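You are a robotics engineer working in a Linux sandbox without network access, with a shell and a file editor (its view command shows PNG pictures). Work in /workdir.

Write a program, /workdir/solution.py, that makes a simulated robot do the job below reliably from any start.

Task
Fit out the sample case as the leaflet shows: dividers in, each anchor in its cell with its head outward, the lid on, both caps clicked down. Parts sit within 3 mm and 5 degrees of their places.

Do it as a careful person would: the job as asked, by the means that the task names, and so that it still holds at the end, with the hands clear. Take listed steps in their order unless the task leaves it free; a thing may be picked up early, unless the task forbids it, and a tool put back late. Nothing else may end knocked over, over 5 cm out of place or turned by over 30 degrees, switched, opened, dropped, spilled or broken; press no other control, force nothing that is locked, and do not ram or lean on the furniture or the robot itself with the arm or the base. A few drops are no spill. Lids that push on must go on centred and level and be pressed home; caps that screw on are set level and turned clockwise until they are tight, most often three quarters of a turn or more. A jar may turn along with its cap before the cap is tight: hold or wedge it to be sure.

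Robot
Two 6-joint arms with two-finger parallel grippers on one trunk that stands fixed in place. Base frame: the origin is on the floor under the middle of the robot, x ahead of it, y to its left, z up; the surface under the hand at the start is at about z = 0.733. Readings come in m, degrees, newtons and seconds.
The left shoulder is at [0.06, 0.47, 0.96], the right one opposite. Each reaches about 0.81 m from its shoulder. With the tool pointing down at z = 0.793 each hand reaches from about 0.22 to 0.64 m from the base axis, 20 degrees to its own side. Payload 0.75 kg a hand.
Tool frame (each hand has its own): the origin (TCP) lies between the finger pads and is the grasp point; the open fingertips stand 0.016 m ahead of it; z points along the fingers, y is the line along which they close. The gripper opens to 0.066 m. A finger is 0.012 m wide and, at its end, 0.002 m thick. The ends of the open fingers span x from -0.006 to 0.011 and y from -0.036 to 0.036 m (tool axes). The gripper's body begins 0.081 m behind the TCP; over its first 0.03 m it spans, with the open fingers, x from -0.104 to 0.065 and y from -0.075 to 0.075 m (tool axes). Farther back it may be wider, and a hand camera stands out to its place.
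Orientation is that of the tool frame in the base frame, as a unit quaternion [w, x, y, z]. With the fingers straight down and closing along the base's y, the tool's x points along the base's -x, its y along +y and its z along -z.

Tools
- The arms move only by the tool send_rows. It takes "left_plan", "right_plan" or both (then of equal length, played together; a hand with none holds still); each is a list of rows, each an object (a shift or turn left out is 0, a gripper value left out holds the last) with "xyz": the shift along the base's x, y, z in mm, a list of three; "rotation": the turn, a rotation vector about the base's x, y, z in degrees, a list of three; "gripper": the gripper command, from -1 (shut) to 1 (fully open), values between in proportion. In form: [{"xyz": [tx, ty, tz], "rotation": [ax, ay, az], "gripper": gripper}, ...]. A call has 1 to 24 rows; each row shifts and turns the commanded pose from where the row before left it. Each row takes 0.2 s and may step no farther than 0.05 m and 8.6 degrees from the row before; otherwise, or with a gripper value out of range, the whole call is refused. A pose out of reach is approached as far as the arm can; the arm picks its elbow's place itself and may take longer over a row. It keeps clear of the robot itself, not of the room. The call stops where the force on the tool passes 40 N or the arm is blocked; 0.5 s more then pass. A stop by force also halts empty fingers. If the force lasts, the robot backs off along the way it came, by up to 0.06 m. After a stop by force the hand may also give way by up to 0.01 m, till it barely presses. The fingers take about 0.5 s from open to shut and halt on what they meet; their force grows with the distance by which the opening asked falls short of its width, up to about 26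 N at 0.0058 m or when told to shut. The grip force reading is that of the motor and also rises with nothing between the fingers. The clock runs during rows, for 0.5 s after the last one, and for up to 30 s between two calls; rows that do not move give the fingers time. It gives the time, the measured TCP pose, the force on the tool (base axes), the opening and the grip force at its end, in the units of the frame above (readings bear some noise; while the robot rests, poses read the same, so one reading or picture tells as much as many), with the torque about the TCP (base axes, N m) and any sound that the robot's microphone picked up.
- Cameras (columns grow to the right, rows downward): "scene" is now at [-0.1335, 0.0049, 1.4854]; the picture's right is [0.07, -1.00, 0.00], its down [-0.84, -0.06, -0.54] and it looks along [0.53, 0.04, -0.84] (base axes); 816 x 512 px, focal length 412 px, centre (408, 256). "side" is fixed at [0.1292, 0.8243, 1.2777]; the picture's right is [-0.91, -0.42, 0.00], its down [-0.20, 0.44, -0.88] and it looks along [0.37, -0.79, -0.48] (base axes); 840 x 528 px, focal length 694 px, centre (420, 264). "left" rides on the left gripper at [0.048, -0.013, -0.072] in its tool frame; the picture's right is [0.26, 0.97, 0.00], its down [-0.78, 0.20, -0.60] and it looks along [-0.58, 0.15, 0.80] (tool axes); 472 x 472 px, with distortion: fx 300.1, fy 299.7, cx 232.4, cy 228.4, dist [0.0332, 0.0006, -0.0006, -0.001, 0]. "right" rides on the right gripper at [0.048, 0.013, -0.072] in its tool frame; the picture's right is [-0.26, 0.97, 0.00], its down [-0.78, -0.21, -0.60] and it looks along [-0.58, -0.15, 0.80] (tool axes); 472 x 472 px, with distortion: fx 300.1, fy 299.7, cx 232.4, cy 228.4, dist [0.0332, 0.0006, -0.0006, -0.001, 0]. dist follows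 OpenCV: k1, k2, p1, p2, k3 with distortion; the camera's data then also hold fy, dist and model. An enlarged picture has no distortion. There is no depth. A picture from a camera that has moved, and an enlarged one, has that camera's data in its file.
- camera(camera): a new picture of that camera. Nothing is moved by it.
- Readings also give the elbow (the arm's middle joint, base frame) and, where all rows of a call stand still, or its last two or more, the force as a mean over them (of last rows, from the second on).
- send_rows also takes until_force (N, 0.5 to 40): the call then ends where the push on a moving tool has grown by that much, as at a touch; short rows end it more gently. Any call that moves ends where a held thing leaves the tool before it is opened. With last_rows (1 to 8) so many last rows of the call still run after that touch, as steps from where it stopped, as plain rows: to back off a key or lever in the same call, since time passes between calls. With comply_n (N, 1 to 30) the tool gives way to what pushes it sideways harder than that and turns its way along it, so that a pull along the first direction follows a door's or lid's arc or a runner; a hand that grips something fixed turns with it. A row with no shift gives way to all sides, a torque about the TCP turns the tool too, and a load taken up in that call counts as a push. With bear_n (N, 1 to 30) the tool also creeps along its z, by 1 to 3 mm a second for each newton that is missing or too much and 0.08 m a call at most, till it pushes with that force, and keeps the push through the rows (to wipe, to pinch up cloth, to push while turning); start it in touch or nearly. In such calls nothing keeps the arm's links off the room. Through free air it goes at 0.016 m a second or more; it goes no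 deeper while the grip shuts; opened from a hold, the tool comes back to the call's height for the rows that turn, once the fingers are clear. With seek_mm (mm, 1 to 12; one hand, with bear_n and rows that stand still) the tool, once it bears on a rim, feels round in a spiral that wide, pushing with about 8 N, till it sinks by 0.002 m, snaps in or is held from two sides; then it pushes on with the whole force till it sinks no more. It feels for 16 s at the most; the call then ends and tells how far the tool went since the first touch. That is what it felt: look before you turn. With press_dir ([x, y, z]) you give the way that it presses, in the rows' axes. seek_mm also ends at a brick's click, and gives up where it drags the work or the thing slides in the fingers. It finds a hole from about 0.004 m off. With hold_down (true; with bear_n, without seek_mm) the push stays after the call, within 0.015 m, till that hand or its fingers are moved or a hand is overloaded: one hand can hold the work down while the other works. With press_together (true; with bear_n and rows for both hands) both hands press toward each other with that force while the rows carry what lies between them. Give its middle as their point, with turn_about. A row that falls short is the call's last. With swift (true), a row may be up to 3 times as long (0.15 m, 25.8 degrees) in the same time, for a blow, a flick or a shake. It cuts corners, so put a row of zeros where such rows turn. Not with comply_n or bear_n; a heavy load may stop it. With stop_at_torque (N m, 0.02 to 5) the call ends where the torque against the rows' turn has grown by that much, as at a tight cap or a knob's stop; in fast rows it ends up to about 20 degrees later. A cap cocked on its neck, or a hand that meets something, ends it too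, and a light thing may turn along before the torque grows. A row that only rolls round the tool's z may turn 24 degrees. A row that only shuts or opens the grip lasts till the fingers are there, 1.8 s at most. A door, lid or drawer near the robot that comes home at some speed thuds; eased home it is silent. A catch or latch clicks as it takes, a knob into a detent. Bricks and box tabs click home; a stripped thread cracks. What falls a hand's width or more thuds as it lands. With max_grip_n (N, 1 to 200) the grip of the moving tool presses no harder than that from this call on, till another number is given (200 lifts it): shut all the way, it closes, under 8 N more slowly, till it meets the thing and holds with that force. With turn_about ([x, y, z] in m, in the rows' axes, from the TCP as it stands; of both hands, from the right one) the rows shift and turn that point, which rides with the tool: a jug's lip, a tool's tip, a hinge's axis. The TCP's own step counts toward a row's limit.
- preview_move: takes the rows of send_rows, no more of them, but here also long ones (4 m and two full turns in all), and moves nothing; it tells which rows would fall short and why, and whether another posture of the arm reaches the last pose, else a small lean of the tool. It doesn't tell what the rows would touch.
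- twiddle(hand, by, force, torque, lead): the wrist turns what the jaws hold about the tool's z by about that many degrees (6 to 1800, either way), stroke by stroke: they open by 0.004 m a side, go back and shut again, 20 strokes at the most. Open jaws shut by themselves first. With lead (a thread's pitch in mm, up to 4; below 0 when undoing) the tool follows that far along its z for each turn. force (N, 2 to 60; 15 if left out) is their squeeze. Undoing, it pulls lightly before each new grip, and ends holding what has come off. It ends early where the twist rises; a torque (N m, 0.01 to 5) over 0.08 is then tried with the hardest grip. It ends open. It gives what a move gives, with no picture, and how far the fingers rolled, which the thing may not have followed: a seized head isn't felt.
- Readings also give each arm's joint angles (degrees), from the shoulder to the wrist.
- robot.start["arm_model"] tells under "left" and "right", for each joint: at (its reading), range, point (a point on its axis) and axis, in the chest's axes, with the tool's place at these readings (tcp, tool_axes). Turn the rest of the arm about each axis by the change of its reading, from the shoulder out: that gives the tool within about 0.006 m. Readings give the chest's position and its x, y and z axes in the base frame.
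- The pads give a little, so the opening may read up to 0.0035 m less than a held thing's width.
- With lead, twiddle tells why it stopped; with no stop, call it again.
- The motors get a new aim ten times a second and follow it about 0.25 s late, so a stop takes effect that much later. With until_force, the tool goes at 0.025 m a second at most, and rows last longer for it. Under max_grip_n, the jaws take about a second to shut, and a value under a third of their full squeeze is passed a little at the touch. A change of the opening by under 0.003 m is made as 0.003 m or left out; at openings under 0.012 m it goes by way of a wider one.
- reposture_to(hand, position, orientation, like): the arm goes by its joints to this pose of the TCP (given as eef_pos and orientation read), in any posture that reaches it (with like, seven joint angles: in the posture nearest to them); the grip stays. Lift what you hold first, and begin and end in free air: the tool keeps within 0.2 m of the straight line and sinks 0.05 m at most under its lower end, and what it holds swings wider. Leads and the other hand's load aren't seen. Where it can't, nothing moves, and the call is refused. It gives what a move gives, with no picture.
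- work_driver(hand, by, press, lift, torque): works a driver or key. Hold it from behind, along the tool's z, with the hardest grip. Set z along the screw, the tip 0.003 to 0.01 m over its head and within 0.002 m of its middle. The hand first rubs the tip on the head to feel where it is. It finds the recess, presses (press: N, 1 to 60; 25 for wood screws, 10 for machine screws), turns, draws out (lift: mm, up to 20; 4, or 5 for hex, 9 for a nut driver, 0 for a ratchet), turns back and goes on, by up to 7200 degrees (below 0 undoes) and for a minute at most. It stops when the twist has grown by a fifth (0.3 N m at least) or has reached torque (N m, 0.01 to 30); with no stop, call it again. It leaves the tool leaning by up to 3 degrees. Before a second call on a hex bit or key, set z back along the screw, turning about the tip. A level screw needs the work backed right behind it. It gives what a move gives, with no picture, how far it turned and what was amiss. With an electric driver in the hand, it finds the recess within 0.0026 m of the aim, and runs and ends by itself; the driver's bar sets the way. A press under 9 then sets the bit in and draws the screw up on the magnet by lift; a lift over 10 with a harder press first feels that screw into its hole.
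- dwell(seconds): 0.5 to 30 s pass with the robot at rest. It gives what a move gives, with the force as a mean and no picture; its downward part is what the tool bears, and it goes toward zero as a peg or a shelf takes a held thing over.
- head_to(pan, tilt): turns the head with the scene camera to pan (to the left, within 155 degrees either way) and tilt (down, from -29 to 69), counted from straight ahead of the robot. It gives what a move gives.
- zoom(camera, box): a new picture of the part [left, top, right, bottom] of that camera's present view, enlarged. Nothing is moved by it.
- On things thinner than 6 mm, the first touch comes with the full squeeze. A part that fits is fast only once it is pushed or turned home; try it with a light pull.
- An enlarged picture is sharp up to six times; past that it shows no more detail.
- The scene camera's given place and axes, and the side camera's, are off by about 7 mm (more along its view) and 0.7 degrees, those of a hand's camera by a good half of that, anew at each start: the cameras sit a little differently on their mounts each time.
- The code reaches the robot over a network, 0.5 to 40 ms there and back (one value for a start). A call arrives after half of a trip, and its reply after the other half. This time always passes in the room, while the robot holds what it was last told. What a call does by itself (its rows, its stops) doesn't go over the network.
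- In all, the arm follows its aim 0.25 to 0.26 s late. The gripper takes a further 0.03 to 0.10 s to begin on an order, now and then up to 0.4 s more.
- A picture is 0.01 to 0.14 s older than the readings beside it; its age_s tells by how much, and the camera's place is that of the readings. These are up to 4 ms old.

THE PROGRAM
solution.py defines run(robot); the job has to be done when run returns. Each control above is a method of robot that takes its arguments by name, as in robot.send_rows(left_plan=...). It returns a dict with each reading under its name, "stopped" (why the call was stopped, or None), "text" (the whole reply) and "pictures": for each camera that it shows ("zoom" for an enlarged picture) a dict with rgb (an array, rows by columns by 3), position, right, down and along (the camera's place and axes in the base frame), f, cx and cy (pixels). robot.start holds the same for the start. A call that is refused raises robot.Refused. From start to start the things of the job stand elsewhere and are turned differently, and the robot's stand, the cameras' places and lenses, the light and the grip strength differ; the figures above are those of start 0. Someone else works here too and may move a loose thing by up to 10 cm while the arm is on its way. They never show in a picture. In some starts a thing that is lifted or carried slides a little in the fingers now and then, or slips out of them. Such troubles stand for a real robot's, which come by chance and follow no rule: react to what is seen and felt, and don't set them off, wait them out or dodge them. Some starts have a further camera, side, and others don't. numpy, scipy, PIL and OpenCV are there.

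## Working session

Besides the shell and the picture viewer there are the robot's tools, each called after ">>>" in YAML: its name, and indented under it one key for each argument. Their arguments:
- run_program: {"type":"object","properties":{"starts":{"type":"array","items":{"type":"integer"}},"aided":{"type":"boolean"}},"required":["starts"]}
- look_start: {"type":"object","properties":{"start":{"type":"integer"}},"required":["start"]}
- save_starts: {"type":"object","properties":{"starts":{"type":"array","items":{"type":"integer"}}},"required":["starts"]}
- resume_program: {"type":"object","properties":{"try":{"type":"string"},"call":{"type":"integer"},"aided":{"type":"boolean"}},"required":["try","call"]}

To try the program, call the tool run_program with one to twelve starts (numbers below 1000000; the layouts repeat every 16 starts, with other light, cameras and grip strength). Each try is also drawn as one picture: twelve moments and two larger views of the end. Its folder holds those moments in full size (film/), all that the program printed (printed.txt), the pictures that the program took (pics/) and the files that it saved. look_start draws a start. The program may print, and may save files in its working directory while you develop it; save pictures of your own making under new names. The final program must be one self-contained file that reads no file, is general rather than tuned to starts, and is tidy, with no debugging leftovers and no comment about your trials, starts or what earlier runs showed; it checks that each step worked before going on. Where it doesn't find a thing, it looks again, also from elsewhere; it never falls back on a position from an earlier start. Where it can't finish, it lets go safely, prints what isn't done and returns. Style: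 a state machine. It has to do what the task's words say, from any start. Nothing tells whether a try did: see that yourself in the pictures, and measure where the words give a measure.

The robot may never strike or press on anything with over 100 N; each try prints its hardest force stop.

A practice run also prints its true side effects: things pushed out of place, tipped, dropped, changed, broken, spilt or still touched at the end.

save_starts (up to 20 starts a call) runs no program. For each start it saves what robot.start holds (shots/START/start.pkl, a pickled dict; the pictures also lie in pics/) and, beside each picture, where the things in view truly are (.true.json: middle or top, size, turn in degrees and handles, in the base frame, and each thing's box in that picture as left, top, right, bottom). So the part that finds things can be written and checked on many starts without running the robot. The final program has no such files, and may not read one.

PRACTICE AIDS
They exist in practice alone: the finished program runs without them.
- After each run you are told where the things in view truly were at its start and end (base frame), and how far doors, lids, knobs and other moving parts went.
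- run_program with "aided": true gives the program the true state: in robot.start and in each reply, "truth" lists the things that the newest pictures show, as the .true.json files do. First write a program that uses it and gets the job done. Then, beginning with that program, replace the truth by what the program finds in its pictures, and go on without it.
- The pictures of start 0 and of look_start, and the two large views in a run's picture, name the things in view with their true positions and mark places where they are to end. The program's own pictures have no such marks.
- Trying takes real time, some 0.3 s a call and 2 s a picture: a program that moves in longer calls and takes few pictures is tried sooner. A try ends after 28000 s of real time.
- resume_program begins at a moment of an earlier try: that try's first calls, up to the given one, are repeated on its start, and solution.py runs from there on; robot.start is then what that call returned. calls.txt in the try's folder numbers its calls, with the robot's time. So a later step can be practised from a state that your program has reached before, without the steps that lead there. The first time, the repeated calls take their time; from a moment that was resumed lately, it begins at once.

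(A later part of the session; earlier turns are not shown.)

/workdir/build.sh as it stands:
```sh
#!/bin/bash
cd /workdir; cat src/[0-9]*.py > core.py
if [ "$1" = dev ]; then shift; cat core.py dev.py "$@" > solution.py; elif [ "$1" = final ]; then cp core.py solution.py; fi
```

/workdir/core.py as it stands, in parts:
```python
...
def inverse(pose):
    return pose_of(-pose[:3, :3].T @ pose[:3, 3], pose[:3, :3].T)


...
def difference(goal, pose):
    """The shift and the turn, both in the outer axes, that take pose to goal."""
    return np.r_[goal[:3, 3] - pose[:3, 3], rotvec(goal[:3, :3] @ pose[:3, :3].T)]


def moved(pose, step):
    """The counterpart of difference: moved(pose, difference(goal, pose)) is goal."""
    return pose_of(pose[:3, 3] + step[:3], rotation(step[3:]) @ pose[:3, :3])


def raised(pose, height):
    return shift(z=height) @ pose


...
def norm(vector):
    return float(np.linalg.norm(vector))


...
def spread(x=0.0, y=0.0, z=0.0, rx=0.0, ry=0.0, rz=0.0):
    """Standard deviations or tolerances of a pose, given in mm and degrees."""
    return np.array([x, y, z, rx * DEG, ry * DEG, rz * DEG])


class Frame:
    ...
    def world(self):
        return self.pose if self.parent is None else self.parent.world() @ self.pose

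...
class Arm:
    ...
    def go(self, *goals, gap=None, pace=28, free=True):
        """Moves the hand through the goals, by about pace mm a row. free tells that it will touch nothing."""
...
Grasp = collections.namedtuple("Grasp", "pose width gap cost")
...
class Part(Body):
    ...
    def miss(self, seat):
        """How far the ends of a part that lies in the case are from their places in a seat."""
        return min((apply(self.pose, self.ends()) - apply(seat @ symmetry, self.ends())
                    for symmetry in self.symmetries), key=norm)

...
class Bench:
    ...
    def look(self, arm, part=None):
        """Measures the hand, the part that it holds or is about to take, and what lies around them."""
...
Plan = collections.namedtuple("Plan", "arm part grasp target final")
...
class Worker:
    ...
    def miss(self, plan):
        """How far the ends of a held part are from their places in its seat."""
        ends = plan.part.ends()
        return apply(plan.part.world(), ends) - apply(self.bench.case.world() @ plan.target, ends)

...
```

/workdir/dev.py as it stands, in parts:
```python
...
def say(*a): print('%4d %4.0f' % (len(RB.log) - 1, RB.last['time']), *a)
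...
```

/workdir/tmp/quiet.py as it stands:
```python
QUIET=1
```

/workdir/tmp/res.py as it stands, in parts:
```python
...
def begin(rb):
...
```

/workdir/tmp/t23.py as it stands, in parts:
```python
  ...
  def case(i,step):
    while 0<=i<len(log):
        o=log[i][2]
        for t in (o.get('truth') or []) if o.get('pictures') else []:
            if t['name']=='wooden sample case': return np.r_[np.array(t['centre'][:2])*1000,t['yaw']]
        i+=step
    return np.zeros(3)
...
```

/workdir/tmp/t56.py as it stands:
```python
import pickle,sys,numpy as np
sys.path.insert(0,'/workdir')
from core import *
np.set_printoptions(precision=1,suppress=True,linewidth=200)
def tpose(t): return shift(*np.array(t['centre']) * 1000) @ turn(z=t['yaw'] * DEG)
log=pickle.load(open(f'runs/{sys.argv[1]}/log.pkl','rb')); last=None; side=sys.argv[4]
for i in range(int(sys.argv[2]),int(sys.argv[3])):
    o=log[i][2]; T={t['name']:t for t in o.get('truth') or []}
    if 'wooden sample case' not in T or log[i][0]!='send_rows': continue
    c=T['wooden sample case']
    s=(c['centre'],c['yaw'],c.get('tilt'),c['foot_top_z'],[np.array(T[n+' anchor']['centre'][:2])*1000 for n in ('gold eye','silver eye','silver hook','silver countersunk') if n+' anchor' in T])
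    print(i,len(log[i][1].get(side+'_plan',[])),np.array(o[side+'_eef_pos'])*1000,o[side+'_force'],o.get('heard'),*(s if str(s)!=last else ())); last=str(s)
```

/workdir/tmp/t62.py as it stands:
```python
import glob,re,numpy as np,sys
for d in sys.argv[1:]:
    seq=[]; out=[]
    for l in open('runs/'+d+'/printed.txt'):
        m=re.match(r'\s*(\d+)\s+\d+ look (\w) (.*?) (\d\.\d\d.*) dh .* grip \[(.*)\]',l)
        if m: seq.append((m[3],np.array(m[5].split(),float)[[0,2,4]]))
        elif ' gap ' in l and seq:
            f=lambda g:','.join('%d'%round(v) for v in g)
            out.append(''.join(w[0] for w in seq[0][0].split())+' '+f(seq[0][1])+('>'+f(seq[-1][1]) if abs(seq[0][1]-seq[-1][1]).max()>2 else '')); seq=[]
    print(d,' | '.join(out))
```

```bash
cd /workdir && cat src/85_plans.py; ./ev.sh 053_start167 'SURVEY|ASIDE|SLIDE|Setback' 200 | head -20
```

```text
# ---------------------------------------------------------------------------------------------- plans

Plan = collections.namedtuple("Plan", "arm part grasp target final")
Plan.__doc__ = "Which arm takes which part how, and its target: a seat in the case if final, else a pose on the table."

MAX_STRAIN = 1.13
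LEEWAY = 6  # degrees by which a part, once it is held, may be rolled further than was allowed on taking it
SWING = 25 * DEG  # how far a part may turn between the fingers on its way


class Planner:
    """Chooses grasps, places and ways that the arms can manage without touching anything else."""

    def __init__(self, bench):
        self.bench, self.arms = bench, bench.arms
        self.palm = palm_shape().wireframe(14)
        self.fingers = {k: finger_shape(k, BLACK).wireframe(4) for k in (-1, 1)}

    def free_arms(self):
        return [arm for arm in self.arms if not arm.held]

    def hand_points(self, gap):
        return np.vstack([self.palm] + [points + [0, k * gap / 2, 0] for k, points in self.fingers.items()])

    def clearance(self, points, ignore=(), limit=20.0):
        """How near the points come to the things on the table and to the robot's platform."""
        return min(body.shape.distance(apply(inverse(body.world()), points), limit)
                   for body in self.bench.scenery() + [self.bench.platform] if body not in ignore)

    def effort(self, arm, pose, gap, ignore):
        """What speaks against holding the hand so: strain and lack of room."""
        strain = arm.chain.strain(pose)
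        if strain > MAX_STRAIN:
            return np.inf
        points = apply(pose, self.hand_points(gap))
        room = min(self.clearance(points, ignore), points[:len(self.palm), 2].min())
        return strain ** 2 + max(0, 1 - room / 8) ** 2 * 3 if room > 0 else np.inf

    def picks(self, part, grasps, count=100, ignore=()):
        """The cheapest ways to get at a part, each as its cost, the arm and the grasp."""
        for arm in self.arms:
            if arm.held is part:
                return [(0, arm, arm.plan.grasp._replace(pose=inverse(part.stance()) @ arm.hand.pose))]
        picks = []
        for grasp, arm in itertools.product(sorted(grasps, key=lambda grasp: grasp.cost), self.free_arms()):
            if len(picks) == count and grasp.cost > picks[-1][0]:
                break
            cost = grasp.cost + self.effort(arm, part.hand_at(grasp), grasp.gap, [part, *ignore])
            if cost < np.inf:
                picks = sorted(picks + [(cost, arm, grasp)], key=first)[:count]
        return picks

    def plans(self, part, targets, final):
        """Yields the ways to take a part to targets, given as (handicap, pose), the easiest first.

        The poses are seats in the case if final, else they are counted from the table.
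        """
        picks = self.picks(part, part.grasps(final), 100 if final else 16)
        options = sorted(((cost + handicap, arm, grasp, target) for cost, arm, grasp in picks
                          for handicap, target in targets), key=first)
        ready = []
        for cost, arm, grasp, target in options:
            while ready and ready[0][0] <= cost:
                yield ready.pop(0)[1]
            take = part.hand_at(grasp)
            put = part.hand_for(raised(self.bench.case.world() @ target, 24) if final else target, take, final)
            cost += self.effort(arm, put, grasp.width if final else grasp.gap, [part])
            cost += 0.03 * norm(difference(put, take)[3:])
            if cost < np.inf and (not final or part.suits(take, LEEWAY)):
                ready = sorted(ready + [(cost, Plan(arm, part, grasp, target, final))], key=first)
        yield from (plan for _, plan in ready)

    def seats_for(self, part, case_pose):
        """The free seats for a part. Of two loose caps, each gets the pin on its side."""
        seats = self.bench.free_seats(part)
        if isinstance(part, Cap) and all(cap.found for cap in self.bench.caps):
            side = part.middle()[1] - np.mean([cap.middle()[1] for cap in self.bench.caps])
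            return [max(seats, key=lambda seat: side * (case_pose @ seat)[1, 3])]
        return seats

    def seat_plan(self, part, seats=None):
        seats = seats or self.seats_for(part, self.bench.case.pose)
        targets = [(0, seat @ symmetry) for seat in seats for symmetry in part.symmetries]
        return next(self.plans(part, targets, True), None)

    def touch_plan(self, part, touches):
        """The best of the ways to put the fingertips on a part that is in its seat."""
        for _, arm, grasp in self.picks(part, touches):
            return Plan(arm, part, grasp, next(filter(part.sits_in, part.seats)), True)
        raise Setback(f"no hand reaches the {part.name}")

    def viewpoint(self):
        """An arm that is to look into the case, and the pose of its hand for that."""
        case = self.bench.case
        for _, arm, grasp in self.picks(case, case.viewpoints(), 1):
            return arm, case.hand_at(grasp)
        raise Setback("no hand can look into the case")

    def free_places(self, part, keep_clear):
        """Poses on the table, with handicaps, in which a part is easy to take and off the patches to keep clear."""
        taken = np.float32(~self.bench.table)
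        taken[:cells_of([225, 0])[0]] = 1
        for other in self.bench.found():
            if other is not part:
                paint(taken, other.corners(12 if other.shape.high[2] > 25 else 0), 1)
        for points in keep_clear:
            paint(taken, points, 1)
        room = cv2.distanceTransform(np.uint8(taken == 0), cv2.DIST_L2, 5) * GRID_STEP
        spots = np.array(list(itertools.product(range(260, 720, 10), range(-600, 601, 10))), float)
        stretch = np.min([np.linalg.norm(spots - arm.chain.shoulder[:2], axis=1) for arm in self.arms], axis=0)
        way = np.linalg.norm(spots - part.middle()[:2], axis=1)
        places, (length, width) = [], part.shape.high[:2] - [0, 10]
        footprint = box(np.linspace(-length, length, 7), np.linspace(-width, width, 7), [0])
        for yaw in np.arange(-180, 180, 30) * DEG:
            heading = turn(z=yaw_of(part.world()) + yaw)
            covered = spots[:, None] + apply(heading, footprint)[:, :2]
            free = np.minimum(room[cells_of(covered)].min(axis=1) + 10, room[cells_of(spots)])
            cost = way / 500 + np.maximum(0, 50 - free) / 15 + np.maximum(0, stretch - 490) / 60
            cost[(free < 30) | (way < 25) | (stretch > 700) | (stretch < 240)] = np.inf
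            while cost.min() < np.inf:
                places.append((cost.min(), shift(*spots[cost.argmin()]) @ heading @ part.lies[0]))
                cost[np.linalg.norm(spots - spots[cost.argmin()], axis=1) < 55] = np.inf
        return places

    def aside_plan(self, part, case_poses, keep_clear=()):
        """A way to set a part down so that it can go on to one of its seats once the case is in its last pose.

        Failing that, it is a way to bring the part nearer, or to remove a neighbour that keeps the hands from it.
        """
        case, lid = self.bench.case, self.bench.lid
        if not self.picks(part, part.grasps(False), 1):
            neighbour, hand = self.hindrance(part, len(keep_clear))
            return self.aside_plan(neighbour, case_poses, [*keep_clear, hand])
        swept = [apply(pose, patch(PIN_X + 20, CASE_Y + 20)) for pose in case_poses]
        places = self.free_places(part, [*keep_clear, *swept])
        if isinstance(part, Cap) and lid.seated() and not part.seated():
            places += [(1, lid.world() @ shift(x, y, LID_PANE) @ turn(z=yaw * DEG))
                       for x in (-40, 40) for y in (-50, 50) for yaw in range(0, 360, 30)]
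        seats, fallback, dead_ends = self.seats_for(part, case_poses[-1]), None, []
        for plan in self.plans(part, places, False):
            if all(norm(difference(plan.target, other) / spread(150, 150, 30, 40, 40, 40)) > 1 for other in dead_ends):
                with part.imagined_at(plan.target), case.imagined_at(case_poses[-1]):
                    if self.seat_plan(part, seats):
                        return plan
                fallback = fallback or plan
                dead_ends += [plan.target @ symmetry for symmetry in part.symmetries]
        if not fallback:
            raise Setback(f"there is no place for the {part.name}")
        return fallback

    def hindrance(self, part, depth):
        """The small part that lies most in the way of taking a part, and the points of the hand that would take it."""
        others = [other for other in self.bench.scenery()
                  if isinstance(other, (Anchor, Cap)) and other.parent is None and other is not part]
        picks = self.picks(part, part.grasps(False), 1, others)
        if not picks or depth > 2:
            raise Setback(f"no hand reaches the {part.name}")
        _, _, grasp = picks[0]
        hand = apply(part.world() @ grasp.pose, self.hand_points(grasp.gap))
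        return min(others, key=lambda other: other.shape.distance(apply(inverse(other.world()), hand), 20)), hand

    def route(self, arm, goal):
        """Waypoints toward a goal: up, and across at the lowest height that is clear even if the load swings."""
        points, start = self.hand_points(arm.gap), arm.hand.pose
        for swing in (0, -SWING, SWING) if arm.held else ():
            points = np.vstack([points, apply(arm.grip.pose @ turn(y=swing) @ arm.held.pose, arm.held.bounds)])
        routes = []
        for height in (65, 90, 120, 160, 210):
            up, over = (arm.within_reach(raised(pose, max(0, height - apply(pose, points)[:, 2].min())))
                        for pose in (start, goal))
            across = [*arm.level_stops(up, over), over] if arm.held else [over]
            poses = [arm.chain.forward(joints)[0] for joints in arm.path(across, 40, up)]
            routes.append((self.clearance(np.vstack([apply(pose, points) for pose in poses])), [up, *across]))
            if routes[-1][0] > 14:
                break
        return max(routes, key=first)[1]

    # Moving the case

    def case_stretch(self, pose):
        """How far the arms must stretch, leaning the hands a little, to fill the case at a pose."""
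        def stretch(part_middles, points, give):
            arm = min(self.arms, key=lambda arm: norm(arm.chain.shoulder - np.mean(part_middles, axis=0)))
            offsets = np.abs(apply(inverse(pose), arm.chain.shoulder) - points)[:, :2]
            return np.linalg.norm(np.maximum(offsets - give, 0), axis=1).max()

        bench = self.bench
        loose = [anchor for anchor in bench.anchors if not anchor.seated()]
        return max(stretch([anchor.middle() for anchor in loose], patch(55.5, 72), (55, 0)),
                   stretch([bench.rack.middle()], patch(0, 54), (55, 0)),
                   stretch([bench.rack.middle()], patch(0, 0), (0, 35)))

    def case_way(self):
        """The poses through which to slide the case into reach, and the small parts that lie in that way."""
        bench, start = self.bench, self.bench.case.world()
        others = [part for part in bench.found() if bench.case not in part.lineage()]
        outlines = [apply(part.world(), part.bounds[part.bounds[:, 2] == part.shape.low[2]]) for part in others]
        points, firsts = np.vstack(outlines), np.cumsum([0] + [len(outline) for outline in outlines[:-1]])
        small = np.array([isinstance(part, (Anchor, Cap)) for part in others])

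        def gaps(pose):
            return np.minimum.reduceat(Case.distances(apply(inverse(pose), points)), firsts)

        def cost_of(goal, margin=0):
            cells, feet = apply(goal, patch(55.5, 72)), apply(goal, patch(CASE_X - 30 - margin, CASE_Y - 35 - margin))
            if cells[:, 0].min() < 274 - margin or not bench.table[cells_of(feet)].all():
                return np.inf
            return max(self.case_stretch(goal), 545) + norm(difference(goal, start) / spread(40, 40, 40, 10, 10, 10))

        goals = [shift(x, y) @ turn(z=yaw_of(start) + yaw * DEG)
                 for x in range(345, 430, 8) for y in range(-80, 101, 10) for yaw in range(-90, 91, 10)]
        inertia = 8 if len(bench.group(bench.case)) == 1 else 20
        best, margins = (cost_of(start, 12) - inertia, [start], []), np.minimum(gaps(start) - 2, 12)
        for cost, goal in sorted(((cost_of(goal), goal) for goal in goals), key=first):
            if cost >= best[0]:
                break
            for lag, swerve in ((1, 0), (2, 0), (0.6, 0), (1, -40), (1, 40)):
                way = [shift(y=swerve * np.sin(t * np.pi))
                       @ moved(start, difference(goal, start) * np.repeat([t, t ** lag], 3)) for t in np.arange(11) / 10]
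                blocking = (np.min([gaps(pose) for pose in way], axis=0) < margins) | (gaps(goal) < 20)
                total = cost + 4 * blocking.sum() + abs(lag - 1) + abs(swerve) / 10
                if total < best[0] and not np.any(blocking & ~small):
                    best = total, way, list(itertools.compress(others, blocking))
        return best[1:]

    def case_plan(self, way):
        """The hold on a wall of the case with which an arm gets farthest along a way, and that part of the way."""
        case, options = self.bench.case, []
        for arm, grasp in itertools.product(self.free_arms(), case.grasps(False)):
            count = next((i for i, pose in enumerate(way) if arm.chain.stretch(pose @ grasp.pose) > 595), len(way))
            if count > 2:
                pull = unit((inverse(way[0]) @ way[count - 1] @ grasp.pose - grasp.pose)[:3, 3])
                lever = np.cross(grasp.pose[:3, 3], pull)
                options.append((grasp.cost + abs(lever[2]) / 80 + (len(way) - count) / 2, arm, grasp, count))
        best_cost, best = np.inf, None
        for cost, arm, grasp, count in sorted(options, key=first):
            for i in (0, count - 1, count // 2):
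                if cost < best_cost:
                    with case.imagined_at(way[i]):
                        cost += self.effort(arm, way[i] @ grasp.pose, grasp.gap, [case]) / 2
            if cost < best_cost:
                best_cost, best = cost, Plan(arm, case, grasp, way[:count], False)
        if not best:
            raise Setback("no hand reaches the case")
        return best


== 053_start167
  26   15 SURVEY missing [] case [543. -10.] 84 False 84.0
  83  132 SURVEY missing [] case [543. -10.] 84 True 84.0
  83  132 ASIDE gold hook anchor left [451. 211.  11.] [-17. -25.] [360. 400.  11.] roll 0
 110  180 ASIDE gold stud anchor left [396. 199.  10.] [4. 0.] [440. 240.  10.] roll -0
 134  220 ASIDE silver dome anchor left [318. 153.  10.] [-4.  0.] [430. 480.  10.] roll 0
 156  251 ASIDE first cap left [309.  47.   9.] [-0.  0.] [330. 470.   0.] roll 0
 197  294 SURVEY missing [] case [543. -10.] 84 True 84.0
 197  294 SLIDE right [-51.  92.  35.] 11 [(543.0, -10.0, 84), (353.0, 40.0, 94)]
 251  352 SURVEY missing [] case [351.  41.] 94 True 95.0
Setback: no hand reaches the cross divider.
 260  352 SURVEY missing [] case [351.  41.] 94 True 95.0
Setback: no hand reaches the cross divider.
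 269  352 SURVEY missing [] case [351.  41.] 94 True 95.0
Setback: no hand reaches the cross divider.
 278  352 SURVEY missing [] case [351.  41.] 94 True 95.0
Setback: no hand reaches the cross divider.
 287  352 SURVEY missing [] case [351.  41.] 94 True 95.0
Setback: no hand reaches the cross divider.
 296  352 SURVEY missing [] case [351.  41.] 94 True 95.0
```

```bash
cd /workdir && grep -v " go \|look " runs/053_start170/printed.txt | tail -42 | cut -c1-220 | sed 's/  */ /g'
```

```text
 928 1285 SEAT lid right [18. -0.] roll -0
 937 1308 gap 0 -> 11.8 32.8
 955 1332 sink (15.700000000000003, 8.700000000000003) [-0.3 -0.1 8.2 0. -0.1 8.6]
 959 1337 sink (2.700000000000003,) [-0.4 -0.6 1.4 0.4 -0.6 0.9]
 963 1341 sink (-1,) [-0.2 -0.3 0.5 0.3 -0.3 0.2]
 964 1346 gap 29.8 -> 29.6 0.1
 968 1348 SEATED lid [ 0.4 -0.1 0. 0.4 0.4 -0. ] true None roll 0
 975 1364 INSPECT x [ 0. -0.6 -0.5 -0.7 0.1 0.1 -0.5 0.1 0.1 0.2] y [-0.8 0.4 1.2 -0.6 0.6 1. 0.8 -0.5 -0. 0.3] not seated ['first cap', 'second cap'] [ 0.4 -0. -0. 0.4 0.6 0. ]
 975 1364 TRUE x [-1.3 -0.2 0.5 0.5 -0.3 -0.1 -0. -0.4 -0.3 -0.1] y [-1. -0.1 0.9 -1.2 0.8 1.2 1.2 0.1 0.1 1. ]
 975 1364 SEAT first cap left [ 0. -0.] roll -0
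 986 1388 gap 0 -> 18.6 33.3
1004 1408 sink (12.200000000000003, 5.200000000000003) [-0. 0.3 4.3 -0.1 0.1 4.3]
1008 1412 sink (1.2000000000000028,) [ 0.4 -0.2 2. 0.3 -0.4 2. ]
1012 1415 sink (1,) [ 0.4 -0.2 2.3 0.3 -0.3 2.3]
1013 1419 gap 32.6 -> 32.7 0.1
1017 1421 SEATED first cap [-0.5 0.2 -0. -0.5 0.2 -0. ] true None roll 0
1032 1448 SOUND heard: snap
1034 1450 pressed 22 None [345.87 150.73 74.1 ] [[345.0, 154.4, 812.8], [344.5, 154.8, 813.0], [343.8, 154.6, 813.2]] [0.1, 0.1, 23.1]
1038 1452 CLICKED first cap left None [-0.1 0. -0. -0.1 0. -0. ]
1038 1452 ASIDE second cap right [621. -24. 9.] [-45. 0.] [ 440. -170. 0.] roll 0
1051 1475 gap 0 -> 19.0 32.6
1061 1492 gap 36 -> 35.7 0.1
1064 1494 LAID second cap [-0.1 -0.1 -0. -0. -0. -0. ]
1064 1494 SEAT second cap right [-0. -0.] roll -0
1073 1508 gap 0 -> 19.0 32.9
1091 1527 sink (12.200000000000003, 5.200000000000003) [-0.5 0.4 5.9 -0.5 0.3 5.9]
1095 1531 sink (1.2000000000000028,) [-0.5 -0.2 5. -0.7 -0.4 5. ]
1099 1535 sink (1,) [ 0. 0.2 2. -0.1 0.1 2. ]
1100 1540 gap 32.6 -> 32.7 0.0
1104 1542 SEATED second cap [-0.2 0.3 -0. -0.2 0.3 -0. ] true None roll 0
1119 1568 SOUND heard: snap
1121 1570 pressed 22 None [357.28 -89.51 73.61] [[358.7, -87.9, 813.3], [359.5, -89.1, 813.4], [360.7, -88.8, 813.2]] [-0.4, -2.7, 24.6]
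1125 1572 CLICKED second cap right None [-0.2 -0.1 -0. -0.2 -0.1 -0. ]
1131 1585 INSPECT x [-4.1 -2.1 -0.8 -0.6 1.2 5.3 2.5 2. 1.6 0.2] y [2.8 1.4 5.3 2.1 4.3 2. 1.3 0.5 0.9 0.5] not seated [] [-0.8 0.4 -0. -0.8 -0.7 0. ] [-0.1 -0.1 -0. -0.1 -0.1 -0. ] [-0.3 -0.1 -0. -0.3 -0.1 
1131 1585 TRUE x [ 3.4 2. 0.7 1.3 -0.7 6.6 3.4 2.8 2.7 0.5] y [2.8 0.8 4.8 1.6 3.6 1.9 1. 0.9 0.8 0.8]
Not done: gold eye anchor (off its place), gold dome anchor (off its place), gold countersunk anchor (off its place), silver eye anchor (off its place).
1132 1598 RESULT undone []
1132 1598 END wall 2741 cpu 473



 
```

```bash
cd /workdir && ./py tmp/t56.py 053_start170 1000 1040 left | cut -c1-250;  ./py tmp/t56.py 053_start170 1085 1125 right | cut -c1-250
```

```text
1001 8 [345.6 161.2 805.2] [0.5, -1.5, 3.2] None [0.351, 0.032, 0.763] -87.0 0 [0.738, 0.788] [array([419.,  92.]), array([427., -19.]), array([391., -21.]), array([283., -27.])]
1005 5 [346.2 161.4 802.8] [-0.6, -1.0, 7.1] None
1009 4 [346.3 161.6 803. ] [4.3, -6.0, -1.4] None
1013 2 [346.6 161.3 803.1] [1.2, -0.9, 0.8] None
1014 7 [346.9 160.6 833.4] [0.4, 0.2, -5.3] None
1018 4 [346.8 160.7 833.4] [-2.4, 2.6, -0.4] None
1019 24 [344.4 153.3 843.3] [-5.1, 7.2, 1.1] None
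1020 6 [344.5 153.  843.3] [-1.9, 1.5, 0.2] None
1027 8 [345.1 153.9 817.5] [-0.4, -1.6, 3.5] None
1031 6 [345.1 154.  813.9] [-1.1, 1.8, 10.5] None [0.351, 0.032, 0.763] -87.0 0 [0.738, 0.789] [array([419.,  92.]), array([427., -19.]), array([391., -21.]), array([283., -27.])]
1032 11 [345.  154.4 812.8] [0.1, 0.1, 23.1] snap
1033 6 [344.5 154.8 813. ] [0.1, -0.4, -0.8] None [0.351, 0.032, 0.763] -87.0 0 [0.738, 0.788] [array([419.,  92.]), array([427., -19.]), array([391., -21.]), array([283., -27.])]
1034 2 [343.8 154.6 813.2] [0.5, -0.8, -1.5] None
1035 7 [343.3 154.5 844.2] [0.0, -0.5, -5.1] None
1039 19 [ 285.6  523.8 1040. ] [-0.3, -1.1, -4.8] None
1088 8 [361.4 -90.1 806.7] [0.3, 2.4, 3.5] None [0.351, 0.032, 0.763] -87.0 0 [0.738, 0.788] [array([419.,  92.]), array([427., -19.]), array([391., -21.]), array([283., -27.])]
1092 5 [361.7 -88.9 803.5] [-6.6, -7.5, 1.3] None [0.348, 0.035, 0.763] -85.0 0 [0.738, 0.788] [array([413.,  92.]), array([427., -20.]), array([391., -20.]), array([282., -27.])]
1096 5 [362.4 -88.3 800.8] [-8.8, -10.3, 2.0] None [0.348, 0.035, 0.763] -85.0 0 [0.738, 0.788] [array([418.,  93.]), array([427., -20.]), array([390., -20.]), array([282., -27.])]
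1100 2 [362.6 -88.7 800.6] [-0.5, -0.1, -1.1] None
1101 7 [363.  -89.5 829. ] [-0.3, -0.7, -5.8] None
1105 4 [363.1 -89.4 829.1] [-0.4, 0.0, -0.2] None
1106 19 [359.3 -89.2 844. ] [2.2, 1.6, -3.7] None
1113 8 [358.4 -86.4 819.1] [1.4, 1.9, 3.8] None
1114 4 [358.6 -87.8 818.8] [7.5, 10.3, -2.3] None
1118 7 [358.9 -87.8 814.4] [-3.3, -5.2, 7.1] None
1119 11 [358.7 -87.9 813.3] [-0.4, -2.7, 24.6] snap
1120 6 [359.5 -89.1 813.4] [-1.3, -1.9, 1.1] None
1121 2 [360.7 -88.8 813.2] [3.4, 3.8, -1.2] None
1122 7 [360.6 -89.3 842.5] [-0.7, -1.2, -5.1] None
```

```bash
cd /workdir && cat mkres.py; cat tmp/x1.py; ./py tmp/t62.py 053_start170; grep -n "^10[89][0-9] " runs/053_start170/printed.txt | cut -c1-220 | sed 's/  */ /g'
```

```text
"""mkres.py RUN_startN call -> tmp/res.py with begin(rb), which restores the job as it was at that call (needs a snap there)"""
import pickle,sys,base64,zlib
log=pickle.load(open(f'runs/{sys.argv[1]}/log.pkl','rb')); i=int(sys.argv[2])
S=log[i][2]['snap'][-1]; st={k:log[0][2][k] for k in ('arm_model','chest position','chest axes','pictures')}
open('tmp/res.py','w').write('''
import base64,zlib
_S,_ST=_pk.loads(zlib.decompress(base64.b64decode(%r)))
def begin(rb):
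    rb.start=dict(rb.start,**_ST); rb.start['pictures']={c:dict(p,rgb=np.zeros(p['shape'])) for c,p in _ST['pictures'].items()}; rb.log[0]=('start',{},rb.strip(rb.start))
    Job(rb); F=frames_of(B)
    for n,(pose,par,found,tint) in _S['frames'].items():
        F[n].pose,F[n].parent=pose,F.get(par)
        if found is not None: F[n].found=found
        if tint is not None: F[n].last_tint=F[n].first_tint=tint
    for a in B.arms:
        c=a.calibration; c.errors,c.covariance,a.correction,h=_S['arms'][a.side]; a.calibrated=True; c.chain=c.given.adjusted(c.errors); a.update()
        for p in hand_poses(a,CALIBRATION_VIEWS+SEARCH_VIEWS)+[a.park_pose()]:
            q=c.chain.solve(p); c.sightings.append((q,c.chain.forward(q)[0],np.linalg.inv(np.diag(c.NOISE**2))))
    B.table=_S['table']; B.levelled=B.label_seen=True
'''%base64.b64encode(zlib.compress(pickle.dumps((S,st)))))
def main(rb):
    begin(rb); a=B.arms[0]; a.rise(30)
    real=J.strays
    J.strays=lambda limit: [B.anchors[0]] if limit==TOLERANCE and not J.tries['put away',B.lid] else real(limit)
    J.get_ready=J.choose; J.run()
053_start170 gsa 0,1,-1 | fc -2,2,0 | cd 0,1,0 | ld1 -1,1,0 | ld2 -1,0,0 | ld3 0,0,0 | ld4 0,0,0 | gea 0,-1,0 | gha 0,0,0 | gha 0,0,1 | gda 0,0,-1 | gsa 1,0,1 | gca 0,-1,0 | sea 0,0,0 | sha 0,0,0 | sha 0,0,0 | sda 0,0,0 | ssa 0,1,0 | sca 1,0,0 | l 0,0,1 | fc 0,-1,-1>0,-1,-6 | sc 0,0,0 | sc 0,-1,-1>-2,-3,-5
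714:1080 1517 go [361. -91. 84.] miss [-1.3 -0.9 -0.8 -0.1 0.1 0. ]
715:1083 1517 look r second cap 0.88 0.93 0.84 0.88 1.00 1.00 dh [-0. 0.1 0. -0. 0. -0.1] grip [-0.4 -0. -1.1 0. -1.8 0. ]
716:1084 1522 go [361. -91. 75.] miss [-0.1 0. 0.1 -0. -0.1 0.1]
717:1087 1522 look r second cap 0.90 0.92 0.83 0.88 1.00 0.93 dh [ 0.1 0.1 -0.2 -0.1 0.1 0.1] grip [-0.4 0. -1.1 -0. -2. 0. ]
718:1088 1527 go [361. -91. 66.] miss [-0.3 0.3 0.6 0.2 0.1 -0.5]
719:1091 1527 look r second cap 0.89 0.92 0.83 0.89 1.00 1.00 dh [-0. 0. 0.1 -0.1 -0. -0.1] grip [-0.3 0. -1.1 -0. -2.5 0. ]
720:1091 1527 sink (12.200000000000003, 5.200000000000003) [-0.5 0.4 5.9 -0.5 0.3 5.9]
721:1092 1531 go [361. -91. 62.] miss [-0.2 1.4 1.5 0.1 0.1 0. ]
722:1095 1531 look r second cap 0.80 0.76 0.72 0.88 0.80 0.90 dh [-0.3 -0.2 0.4 0. -0.1 0.2] grip [-1.5 0.1 -3.1 -0.1 -4.1 0. ]
723:1095 1531 sink (1.2000000000000028,) [-0.5 -0.2 5. -0.7 -0.4 5. ]
724:1096 1535 go [361. -89. 60.] miss [-0.2 -0. 1.3 0.1 0.1 -0.4]
725:1099 1535 look r second cap 0.80 0.75 0.69 0.89 0.70 0.50 dh [ 0.2 0.1 -0.1 -0.1 -0.1 -0. ] grip [-1.6 0.1 -2.9 -0.1 -5. 0. ]
726:1099 1535 sink (1,) [ 0. 0.2 2. -0.1 0.1 2. ]
```

```bash
cd /workdir && ./py mkres.py 053_start170 1088 && cat > tmp/x1.py <<'E'
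def rel(rb):
    T={t['name']:t for t in rb.last.get('truth') or []}
    c=T['wooden sample case']; return np.array(c['centre'][:2])*1000,c['yaw'],{n:np.array(t['centre'][:2])*1000 for n,t in T.items() if 'anchor' in n}
def jolt(a,b):
    d=max(norm((b[2][n]-b[0])-(a[2][n]-a[0])) for n in a[2] if n in b[2]); return d,b[0]-a[0],b[1]-a[1]
def main(rb):
    begin(rb); a=B.arms[1]; cap=B.caps[1]
    seat=min((s@y for s in cap.seats for y in cap.symmetries),key=lambda t:norm(difference(B.case.world()@t,cap.world())/U))
    plan=a.plan=Plan(a,cap,Grasp(inverse(cap.world())@a.hand.pose,20,36,0),seat,True)
    rng=np.random.default_rng(1); n=0
    for phase,(off,tilt,yaw,count) in enumerate([(0.3,0,0,60),(1.5,0,0,50),(0.3,4,0,50),(0.3,0,40,50)]):
        for k in range(count):
            if k%10==0:
                a.go(W.aim(plan,6),pace=4,free=False); B.look(a,cap); say('miss',W.miss(plan).round(1).ravel())
            d=rng.uniform(-1,1,6)*spread(off,off,0,tilt,tilt,yaw)
            def aim(h):
                t=B.case.world()@seat; return raised(moved(t,d),h)@inverse(cap.world())@a.hand.pose
            a.go(aim(6),pace=4,free=False); s0=rel(rb)
            a.go(aim(0.5),pace=2.5,free=False); s1=rel(rb); f=rb.last['right_force']; z=W.miss(plan)[0,2]
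            a.go(aim(6),pace=4,free=False); s2=rel(rb)
            for nm,j in (('down',jolt(s0,s1)),('up',jolt(s1,s2))):
                if j[0]>2.1 or norm(j[1])>2.1: say('JOLT',phase,k,nm,*j,(d/U).round(1),f,round(z,1))
            if a.link.clicks: say('clicked',phase,k); return
        say('PHASE',phase,'done')
E
./build.sh dev tmp/quiet.py tmp/common.py tmp/res.py tmp/x1.py; cat tmp/t65.py; cat src/40_overview.py
```

```text
import sys,re,time; sys.path.insert(0,'/workdir')
from replay import *
np.set_printoptions(precision=1,suppress=True,linewidth=200)
R=Replay('runs/'+sys.argv[1]); b=R.at(int(sys.argv[2])+1); b.levelled=b.label_seen=True; print(R.what)
real=Bench.try_poses
def tp(s,part,poses,views):
    r=real(s,part,poses,views); print('  try',part.name,poses[0][:3,3],'%.2f'%r[0],r[1][:3,3],round(yaw_of(r[1])/DEG),round(roll_of(r[1])/DEG)); return r
Bench.try_poses=tp
b.survey(); print([p.name for p in b.parts if not p.known()])
T=[t for n,k,o in R.log[:R.i+1] for t in o.get('truth') or [] if 'divider' in t['name']][-8:]
for t in {str(t['centre']):t for t in T}.values(): print(t['name'],t['centre'],t['yaw'],t.get('tilt'))

# ------------------------------------------------------------------------------------- table overview

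GRID_STEP, GRID_ORIGIN, GRID_SHAPE = 2.5, np.array([100.0, -720.0]), (330, 576)


def cells_of(points):
    """The rows and columns of the table grid under the points."""
    cells = np.rint((np.asarray(points)[..., :2] - GRID_ORIGIN) / GRID_STEP).astype(int)
    return tuple(np.moveaxis(np.clip(cells, 0, np.array(GRID_SHAPE) - 1), -1, 0))


def paint(grid, points, value, origin=GRID_ORIGIN):
    """Fills the convex hull of the points, as seen from above."""
    corners = np.rint((points[:, 1::-1] - origin[::-1]) / GRID_STEP * 16).astype(np.int32)
    cv2.fillConvexPoly(grid, cv2.convexHull(corners), float(value), shift=4)


def grown(grid, distance):
    size = 2 * int(round(distance / GRID_STEP)) + 1
    return cv2.dilate(grid.astype(np.float32), cv2.getStructuringElement(cv2.MORPH_ELLIPSE, (size, size)))


def patch(half_x, half_y, x=0.0, y=0.0):
    return box((x - half_x, x + half_x), (y - half_y, y + half_y), [0])


class Overview:
    """The table as seen from above, put together from views of one camera."""

    def __init__(self, views, table=None):
        self.views, self.layers = views, {}
        self.table = self.find_table() if table is None else table

    def colours(self, height):
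        """The colour seen at each cell of a level plane."""
        if height not in self.layers:
            places = np.dstack([np.dstack(np.indices(GRID_SHAPE)) * GRID_STEP + GRID_ORIGIN,
                                np.full(GRID_SHAPE, height)])
            tint = np.full(GRID_SHAPE + (3,), 9, np.float32)
            for view in self.views:
                pixels = view.project(places)
                seen = view.contains(pixels, 1)
                tint[seen] = view.tints(view.sample(pixels)[seen])
            distance = np.array([unlikeness(tint, PALETTE[colour]) + 2 * np.log(PALETTE[colour, 3:6].prod() / 3e-4)
                                 for colour in range(PAPER)])
            self.layers[height] = np.where(distance.min(axis=0) < 30, distance.argmin(axis=0), UNKNOWN)
        return self.layers[height]

    def find_table(self):
        """The cells that lie on the table."""
        green = cv2.erode(np.uint8(self.colours(0) == TABLE), np.ones((5, 5), np.uint8))
        _, labels, stats, _ = cv2.connectedComponentsWithStats(green)
        cells = np.argwhere((labels > 0) & (stats[labels, cv2.CC_STAT_AREA] > 2000))
        grid = np.zeros(GRID_SHAPE, np.float32)
        if len(cells):
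            paint(grid, cells * GRID_STEP + GRID_ORIGIN, 1)
        return grid > 0

    def covered(self, bodies, height):
        """The cells of a level plane at which the bodies are seen."""
        grid, eye = np.zeros(GRID_SHAPE, np.float32), self.views[0].camera.world()[:3, 3]
        for body in bodies:
            pose = body.world()
            for piece in body.shape.pieces:
                rays = apply(pose, piece) - eye
                if rays[:, 2].max() < 0:
                    paint(grid, eye + rays * (height - eye[2]) / np.minimum(rays[:, 2:], -20), 1)
        return grown(grid, 3) > 0

    def search(self, pattern, height, known, count=1, turns=60):
        """The likeliest poses of a pattern, best first, each with a score of up to 1.

        The pattern lists colours and patches: these colours are on these patches and not around them.
        """
        free = ~self.covered(known, height)
        evidence = [(np.isin(self.colours(height), colours) & free).astype(np.float32) for colours, _ in pattern]
        radius = max(np.linalg.norm(np.vstack(patches), axis=1).max() for _, patches in pattern)
        half = int(radius / GRID_STEP) + 8
        best, best_yaw = np.zeros(GRID_SHAPE, np.float32), np.zeros(GRID_SHAPE)
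        for yaw in np.arange(turns * len(pattern)) * np.pi / turns:
            score = 0
            for seen, (_, patches) in zip(evidence, pattern):
                inside = np.zeros((2 * half + 1,) * 2, np.float32)
                for corners in patches:
                    paint(inside, apply(turn(z=yaw), corners), 1, np.full(2, -half * GRID_STEP))
                around = grown(inside, 16) - grown(inside, 7)
                score = score + cv2.filter2D(seen, -1, inside / inside.sum() - around / around.sum()) / len(pattern)
            best_yaw[score > best] = yaw
            best = np.maximum(best, score)
        found, best = [], best * self.table
        while len(found) < count and best.max() > 0.15:
            cell = np.unravel_index(best.argmax(), GRID_SHAPE)
            pose = shift(*(np.array(cell) * GRID_STEP + GRID_ORIGIN)) @ turn(z=best_yaw[cell])
            found.append((pose, float(best[cell])))
            size = np.abs(np.vstack([corners for _, patches in pattern for corners in patches])).max(axis=0)
            paint(best, apply(pose, patch(size[0] + 14, size[1] + 12)), 0)
        return found
```

>>> resume_program:
  try: "053_start170"
  call: 1088
  aided: true

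```text
start 170: the program ran to its end; ended at 1569 s after 35 calls; force stops 0; side effects: sc knob1 is still touched; picture: runs/054_start170/film.png
truly, at the start (base frame, m): wooden sample case middle [0.477, 0.011, 0.763], turned -97.0 degrees; red cross divider middle [0.252, -0.318, 0.762], turned -84.0 degrees; white long divider middle [0.278, -0.315, 0.762], turned -84.0 degrees; white long divider middle [0.304, -0.312, 0.762], turned -84.0 degrees; white long divider middle [0.329, -0.309, 0.762], turned -84.0 degrees; white long divider middle [0.355, -0.306, 0.762], turned -84.0 degrees; gold countersunk anchor middle [0.552, 0.37, 0.748], turned 97.0 degrees; gold stud anchor middle [0.297, 0.148, 0.749], turned 72.0 degrees; gold dome anchor middle [0.695, 0.27, 0.749], turned -76.0 degrees; gold hook anchor middle [0.47, 0.244, 0.75], turned 97.0 degrees; gold eye anchor middle [0.345, 0.419, 0.75], turned 80.0 degrees; silver countersunk anchor middle [0.443, 0.401, 0.748], turned -86.0 degrees; silver stud anchor middle [0.614, 0.208, 0.749], turned 62.0 degrees; silver dome anchor middle [0.332, 0.269, 0.749], turned -99.0 degrees; silver hook anchor middle [0.55, 0.207, 0.75], turned -98.0 degrees; silver eye anchor middle [0.494, 0.37, 0.75], turned 83.0 degrees
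truly, at the end (base frame, m): wooden sample case middle [0.351, 0.032, 0.764], turned -87.0 degrees; red cross divider middle [0.351, 0.032, 0.759], turned 3.0 degrees; white long divider middle [0.296, 0.03, 0.759], turned -87.0 degrees; white long divider middle [0.332, 0.031, 0.759], turned -87.0 degrees; white long divider middle [0.368, 0.033, 0.759], turned -87.0 degrees; white long divider middle [0.405, 0.035, 0.759], turned -87.0 degrees; gold countersunk anchor middle [0.276, 0.084, 0.754], turned 133.0 degrees; gold stud anchor middle [0.311, 0.085, 0.755], turned 116.0 degrees; gold dome anchor middle [0.349, 0.087, 0.755], turned 9.0 degrees; gold hook anchor middle [0.384, 0.089, 0.755], turned 3.0 degrees; gold eye anchor middle [0.419, 0.091, 0.756], turned 108.0 degrees; silver countersunk anchor middle [0.282, -0.027, 0.754], turned -99.0 degrees; silver stud anchor middle [0.318, -0.026, 0.755], turned -3.0 degrees; silver dome anchor middle [0.353, -0.024, 0.755], turned -107.0 degrees; silver hook anchor middle [0.39, -0.021, 0.755], turned -177.0 degrees; silver eye anchor middle [0.426, -0.02, 0.756], turned -136.0 degrees
```

```bash
cd /workdir; cut -c1-200 runs/054_start170/printed.txt | sed 's/  */ /g' | head -20; ./py tmp/t56.py 054_start170 4 36 right | cut -c1-150
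```

```text
 8 1529 look r second cap 0.89 0.93 0.83 0.86 1.00 1.00 dh [-0.2 0. 0.2 -0. -0. -0.1] grip [-0.4 0. -1.2 -0. -2.5 0. ]
 8 1529 miss [ 0. -0.1 5.2 -0. -0.1 5.2]
 34 1568 SOUND heard: snap
 35 1569 clicked 0 8
 35 1569 END wall 91 cpu 3



 
5 4 [361.9 -90.5 806. ] [-1.2, -0.1, 2.2] None [0.351, 0.032, 0.763] -87.0 0 [0.738, 0.788] [array([419.,  92.]), array([427., -19.]), array([391., -2
9 4 [361.5 -90.1 803. ] [-6.7, -5.8, 3.7] None
10 4 [362.  -89.8 802.5] [-8.2, -8.9, 12.0] None
11 5 [361.7 -90.4 803.4] [-2.4, -1.7, -2.5] None
12 4 [361.6 -90.4 802.9] [4.6, 7.9, -1.1] None
13 4 [362.2 -90.2 802.7] [-5.5, -3.8, 12.0] None
14 5 [361.8 -90.3 803.1] [0.4, 3.2, -2.8] None
15 4 [361.6 -90.4 802.9] [3.1, 5.4, -2.3] None
16 4 [362.1 -90.2 802.4] [-8.1, -8.6, 11.0] None
17 5 [361.8 -90.4 803. ] [-0.1, 2.4, -2.9] None
18 4 [361.8 -90.5 802.6] [4.1, 6.0, -1.6] None
19 4 [362.3 -90.  802.5] [-7.5, -9.5, 11.9] None
20 5 [361.9 -90.5 802.9] [5.5, 7.9, -3.5] None
21 4 [361.9 -90.4 802.9] [7.6, 9.9, -2.2] None
22 4 [362.3 -90.2 802.4] [-0.7, -0.2, 12.9] None
23 5 [362.  -90.4 802.9] [6.9, 10.0, -1.6] None
24 4 [361.8 -90.4 802.8] [7.0, 10.3, -1.7] None
25 4 [361.9 -90.2 802.5] [-3.7, -4.0, 10.8] None
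26 5 [361.9 -90.5 803.2] [-0.4, -0.7, -4.4] None [0.351, 0.032, 0.763] -87.0 0 [0.738, 0.788] [array([419.,  92.]), array([427., -19.]), array([391., 
27 4 [361.8 -90.5 802.9] [5.6, 8.4, -2.5] None
28 4 [361.8 -90.4 802.4] [-4.2, -4.1, 14.2] None
29 5 [361.8 -90.4 803.2] [1.6, 2.5, -3.0] None
30 4 [361.8 -90.5 803.2] [2.4, 5.9, -2.7] None
31 4 [362.1 -90.  802.6] [2.3, 5.4, 13.3] None
32 5 [361.8 -90.6 803.2] [0.2, 0.3, -3.9] None
33 4 [361.6 -90.5 803.6] [-1.0, -2.1, -4.5] None
34 4 [361.7 -90.2 801.8] [2.0, 2.8, 13.1] snap
35 5 [360.5 -90.5 801.9] [-2.4, -1.4, -8.6] None [0.351, 0.032, 0.764] -87.0 0 [0.738, 0.789] [array([419.,  91.]), array([426., -20.]), array([390., 
```

```bash
cd /workdir && sed -i 's/a.go(W.aim(plan,6),pace=4,free=False); B.look/a.go(W.aim(plan,8),pace=4); B.look/; s/a.go(aim(6),pace=4,free=False); s0/a.go(aim(7),pace=4); s0/; s/aim(0.5)/aim(1.0)/; s/a.go(aim(6),pace=4,free=False); s2/a.go(aim(7),pace=4); s2/' tmp/x1.py && ./build.sh dev tmp/quiet.py tmp/common.py tmp/res.py tmp/x1.py
```

```text
(no output)
```

>>> resume_program:
  try: "053_start170"
  call: 1088
  aided: true

```text
start 170: the program ran to its end; ended at 2623 s after 718 calls; force stops 0; side effects: sc knob1 is still touched; picture: runs/055_start170/film.png
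truly, at the start (base frame, m): wooden sample case middle [0.477, 0.011, 0.763], turned -97.0 degrees; red cross divider middle [0.252, -0.318, 0.762], turned -84.0 degrees; white long divider middle [0.278, -0.315, 0.762], turned -84.0 degrees; white long divider middle [0.304, -0.312, 0.762], turned -84.0 degrees; white long divider middle [0.329, -0.309, 0.762], turned -84.0 degrees; white long divider middle [0.355, -0.306, 0.762], turned -84.0 degrees; gold countersunk anchor middle [0.552, 0.37, 0.748], turned 97.0 degrees; gold stud anchor middle [0.297, 0.148, 0.749], turned 72.0 degrees; gold dome anchor middle [0.695, 0.27, 0.749], turned -76.0 degrees; gold hook anchor middle [0.47, 0.244, 0.75], turned 97.0 degrees; gold eye anchor middle [0.345, 0.419, 0.75], turned 80.0 degrees; silver countersunk anchor middle [0.443, 0.401, 0.748], turned -86.0 degrees; silver stud anchor middle [0.614, 0.208, 0.749], turned 62.0 degrees; silver dome anchor middle [0.332, 0.269, 0.749], turned -99.0 degrees; silver hook anchor middle [0.55, 0.207, 0.75], turned -98.0 degrees; silver eye anchor middle [0.494, 0.37, 0.75], turned 83.0 degrees
truly, at the end (base frame, m): wooden sample case middle [0.351, 0.027, 0.763], turned -87.0 degrees; red cross divider middle [0.351, 0.028, 0.759], turned 3.0 degrees; white long divider middle [0.297, 0.025, 0.759], turned -87.0 degrees; white long divider middle [0.333, 0.026, 0.759], turned -87.0 degrees; white long divider middle [0.369, 0.028, 0.759], turned -87.0 degrees; white long divider middle [0.405, 0.031, 0.759], turned -87.0 degrees; gold countersunk anchor middle [0.277, 0.079, 0.754], turned 122.0 degrees; gold stud anchor middle [0.312, 0.08, 0.755], turned 100.0 degrees; gold dome anchor middle [0.351, 0.083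, 0.755], turned 10.0 degrees; gold hook anchor middle [0.385, 0.084, 0.755], turned 3.0 degrees; gold eye anchor middle [0.42, 0.086, 0.756], turned 102.0 degrees; silver countersunk anchor middle [0.283, -0.032, 0.754], turned -110.0 degrees; silver stud anchor middle [0.318, -0.03, 0.755], turned -4.0 degrees; silver dome anchor middle [0.354, -0.028, 0.755], turned -142.0 degrees; silver hook anchor middle [0.39, -0.026, 0.755], turned -177.0 degrees; silver eye anchor middle [0.427, -0.025, 0.756], turned -136.0 degrees
```

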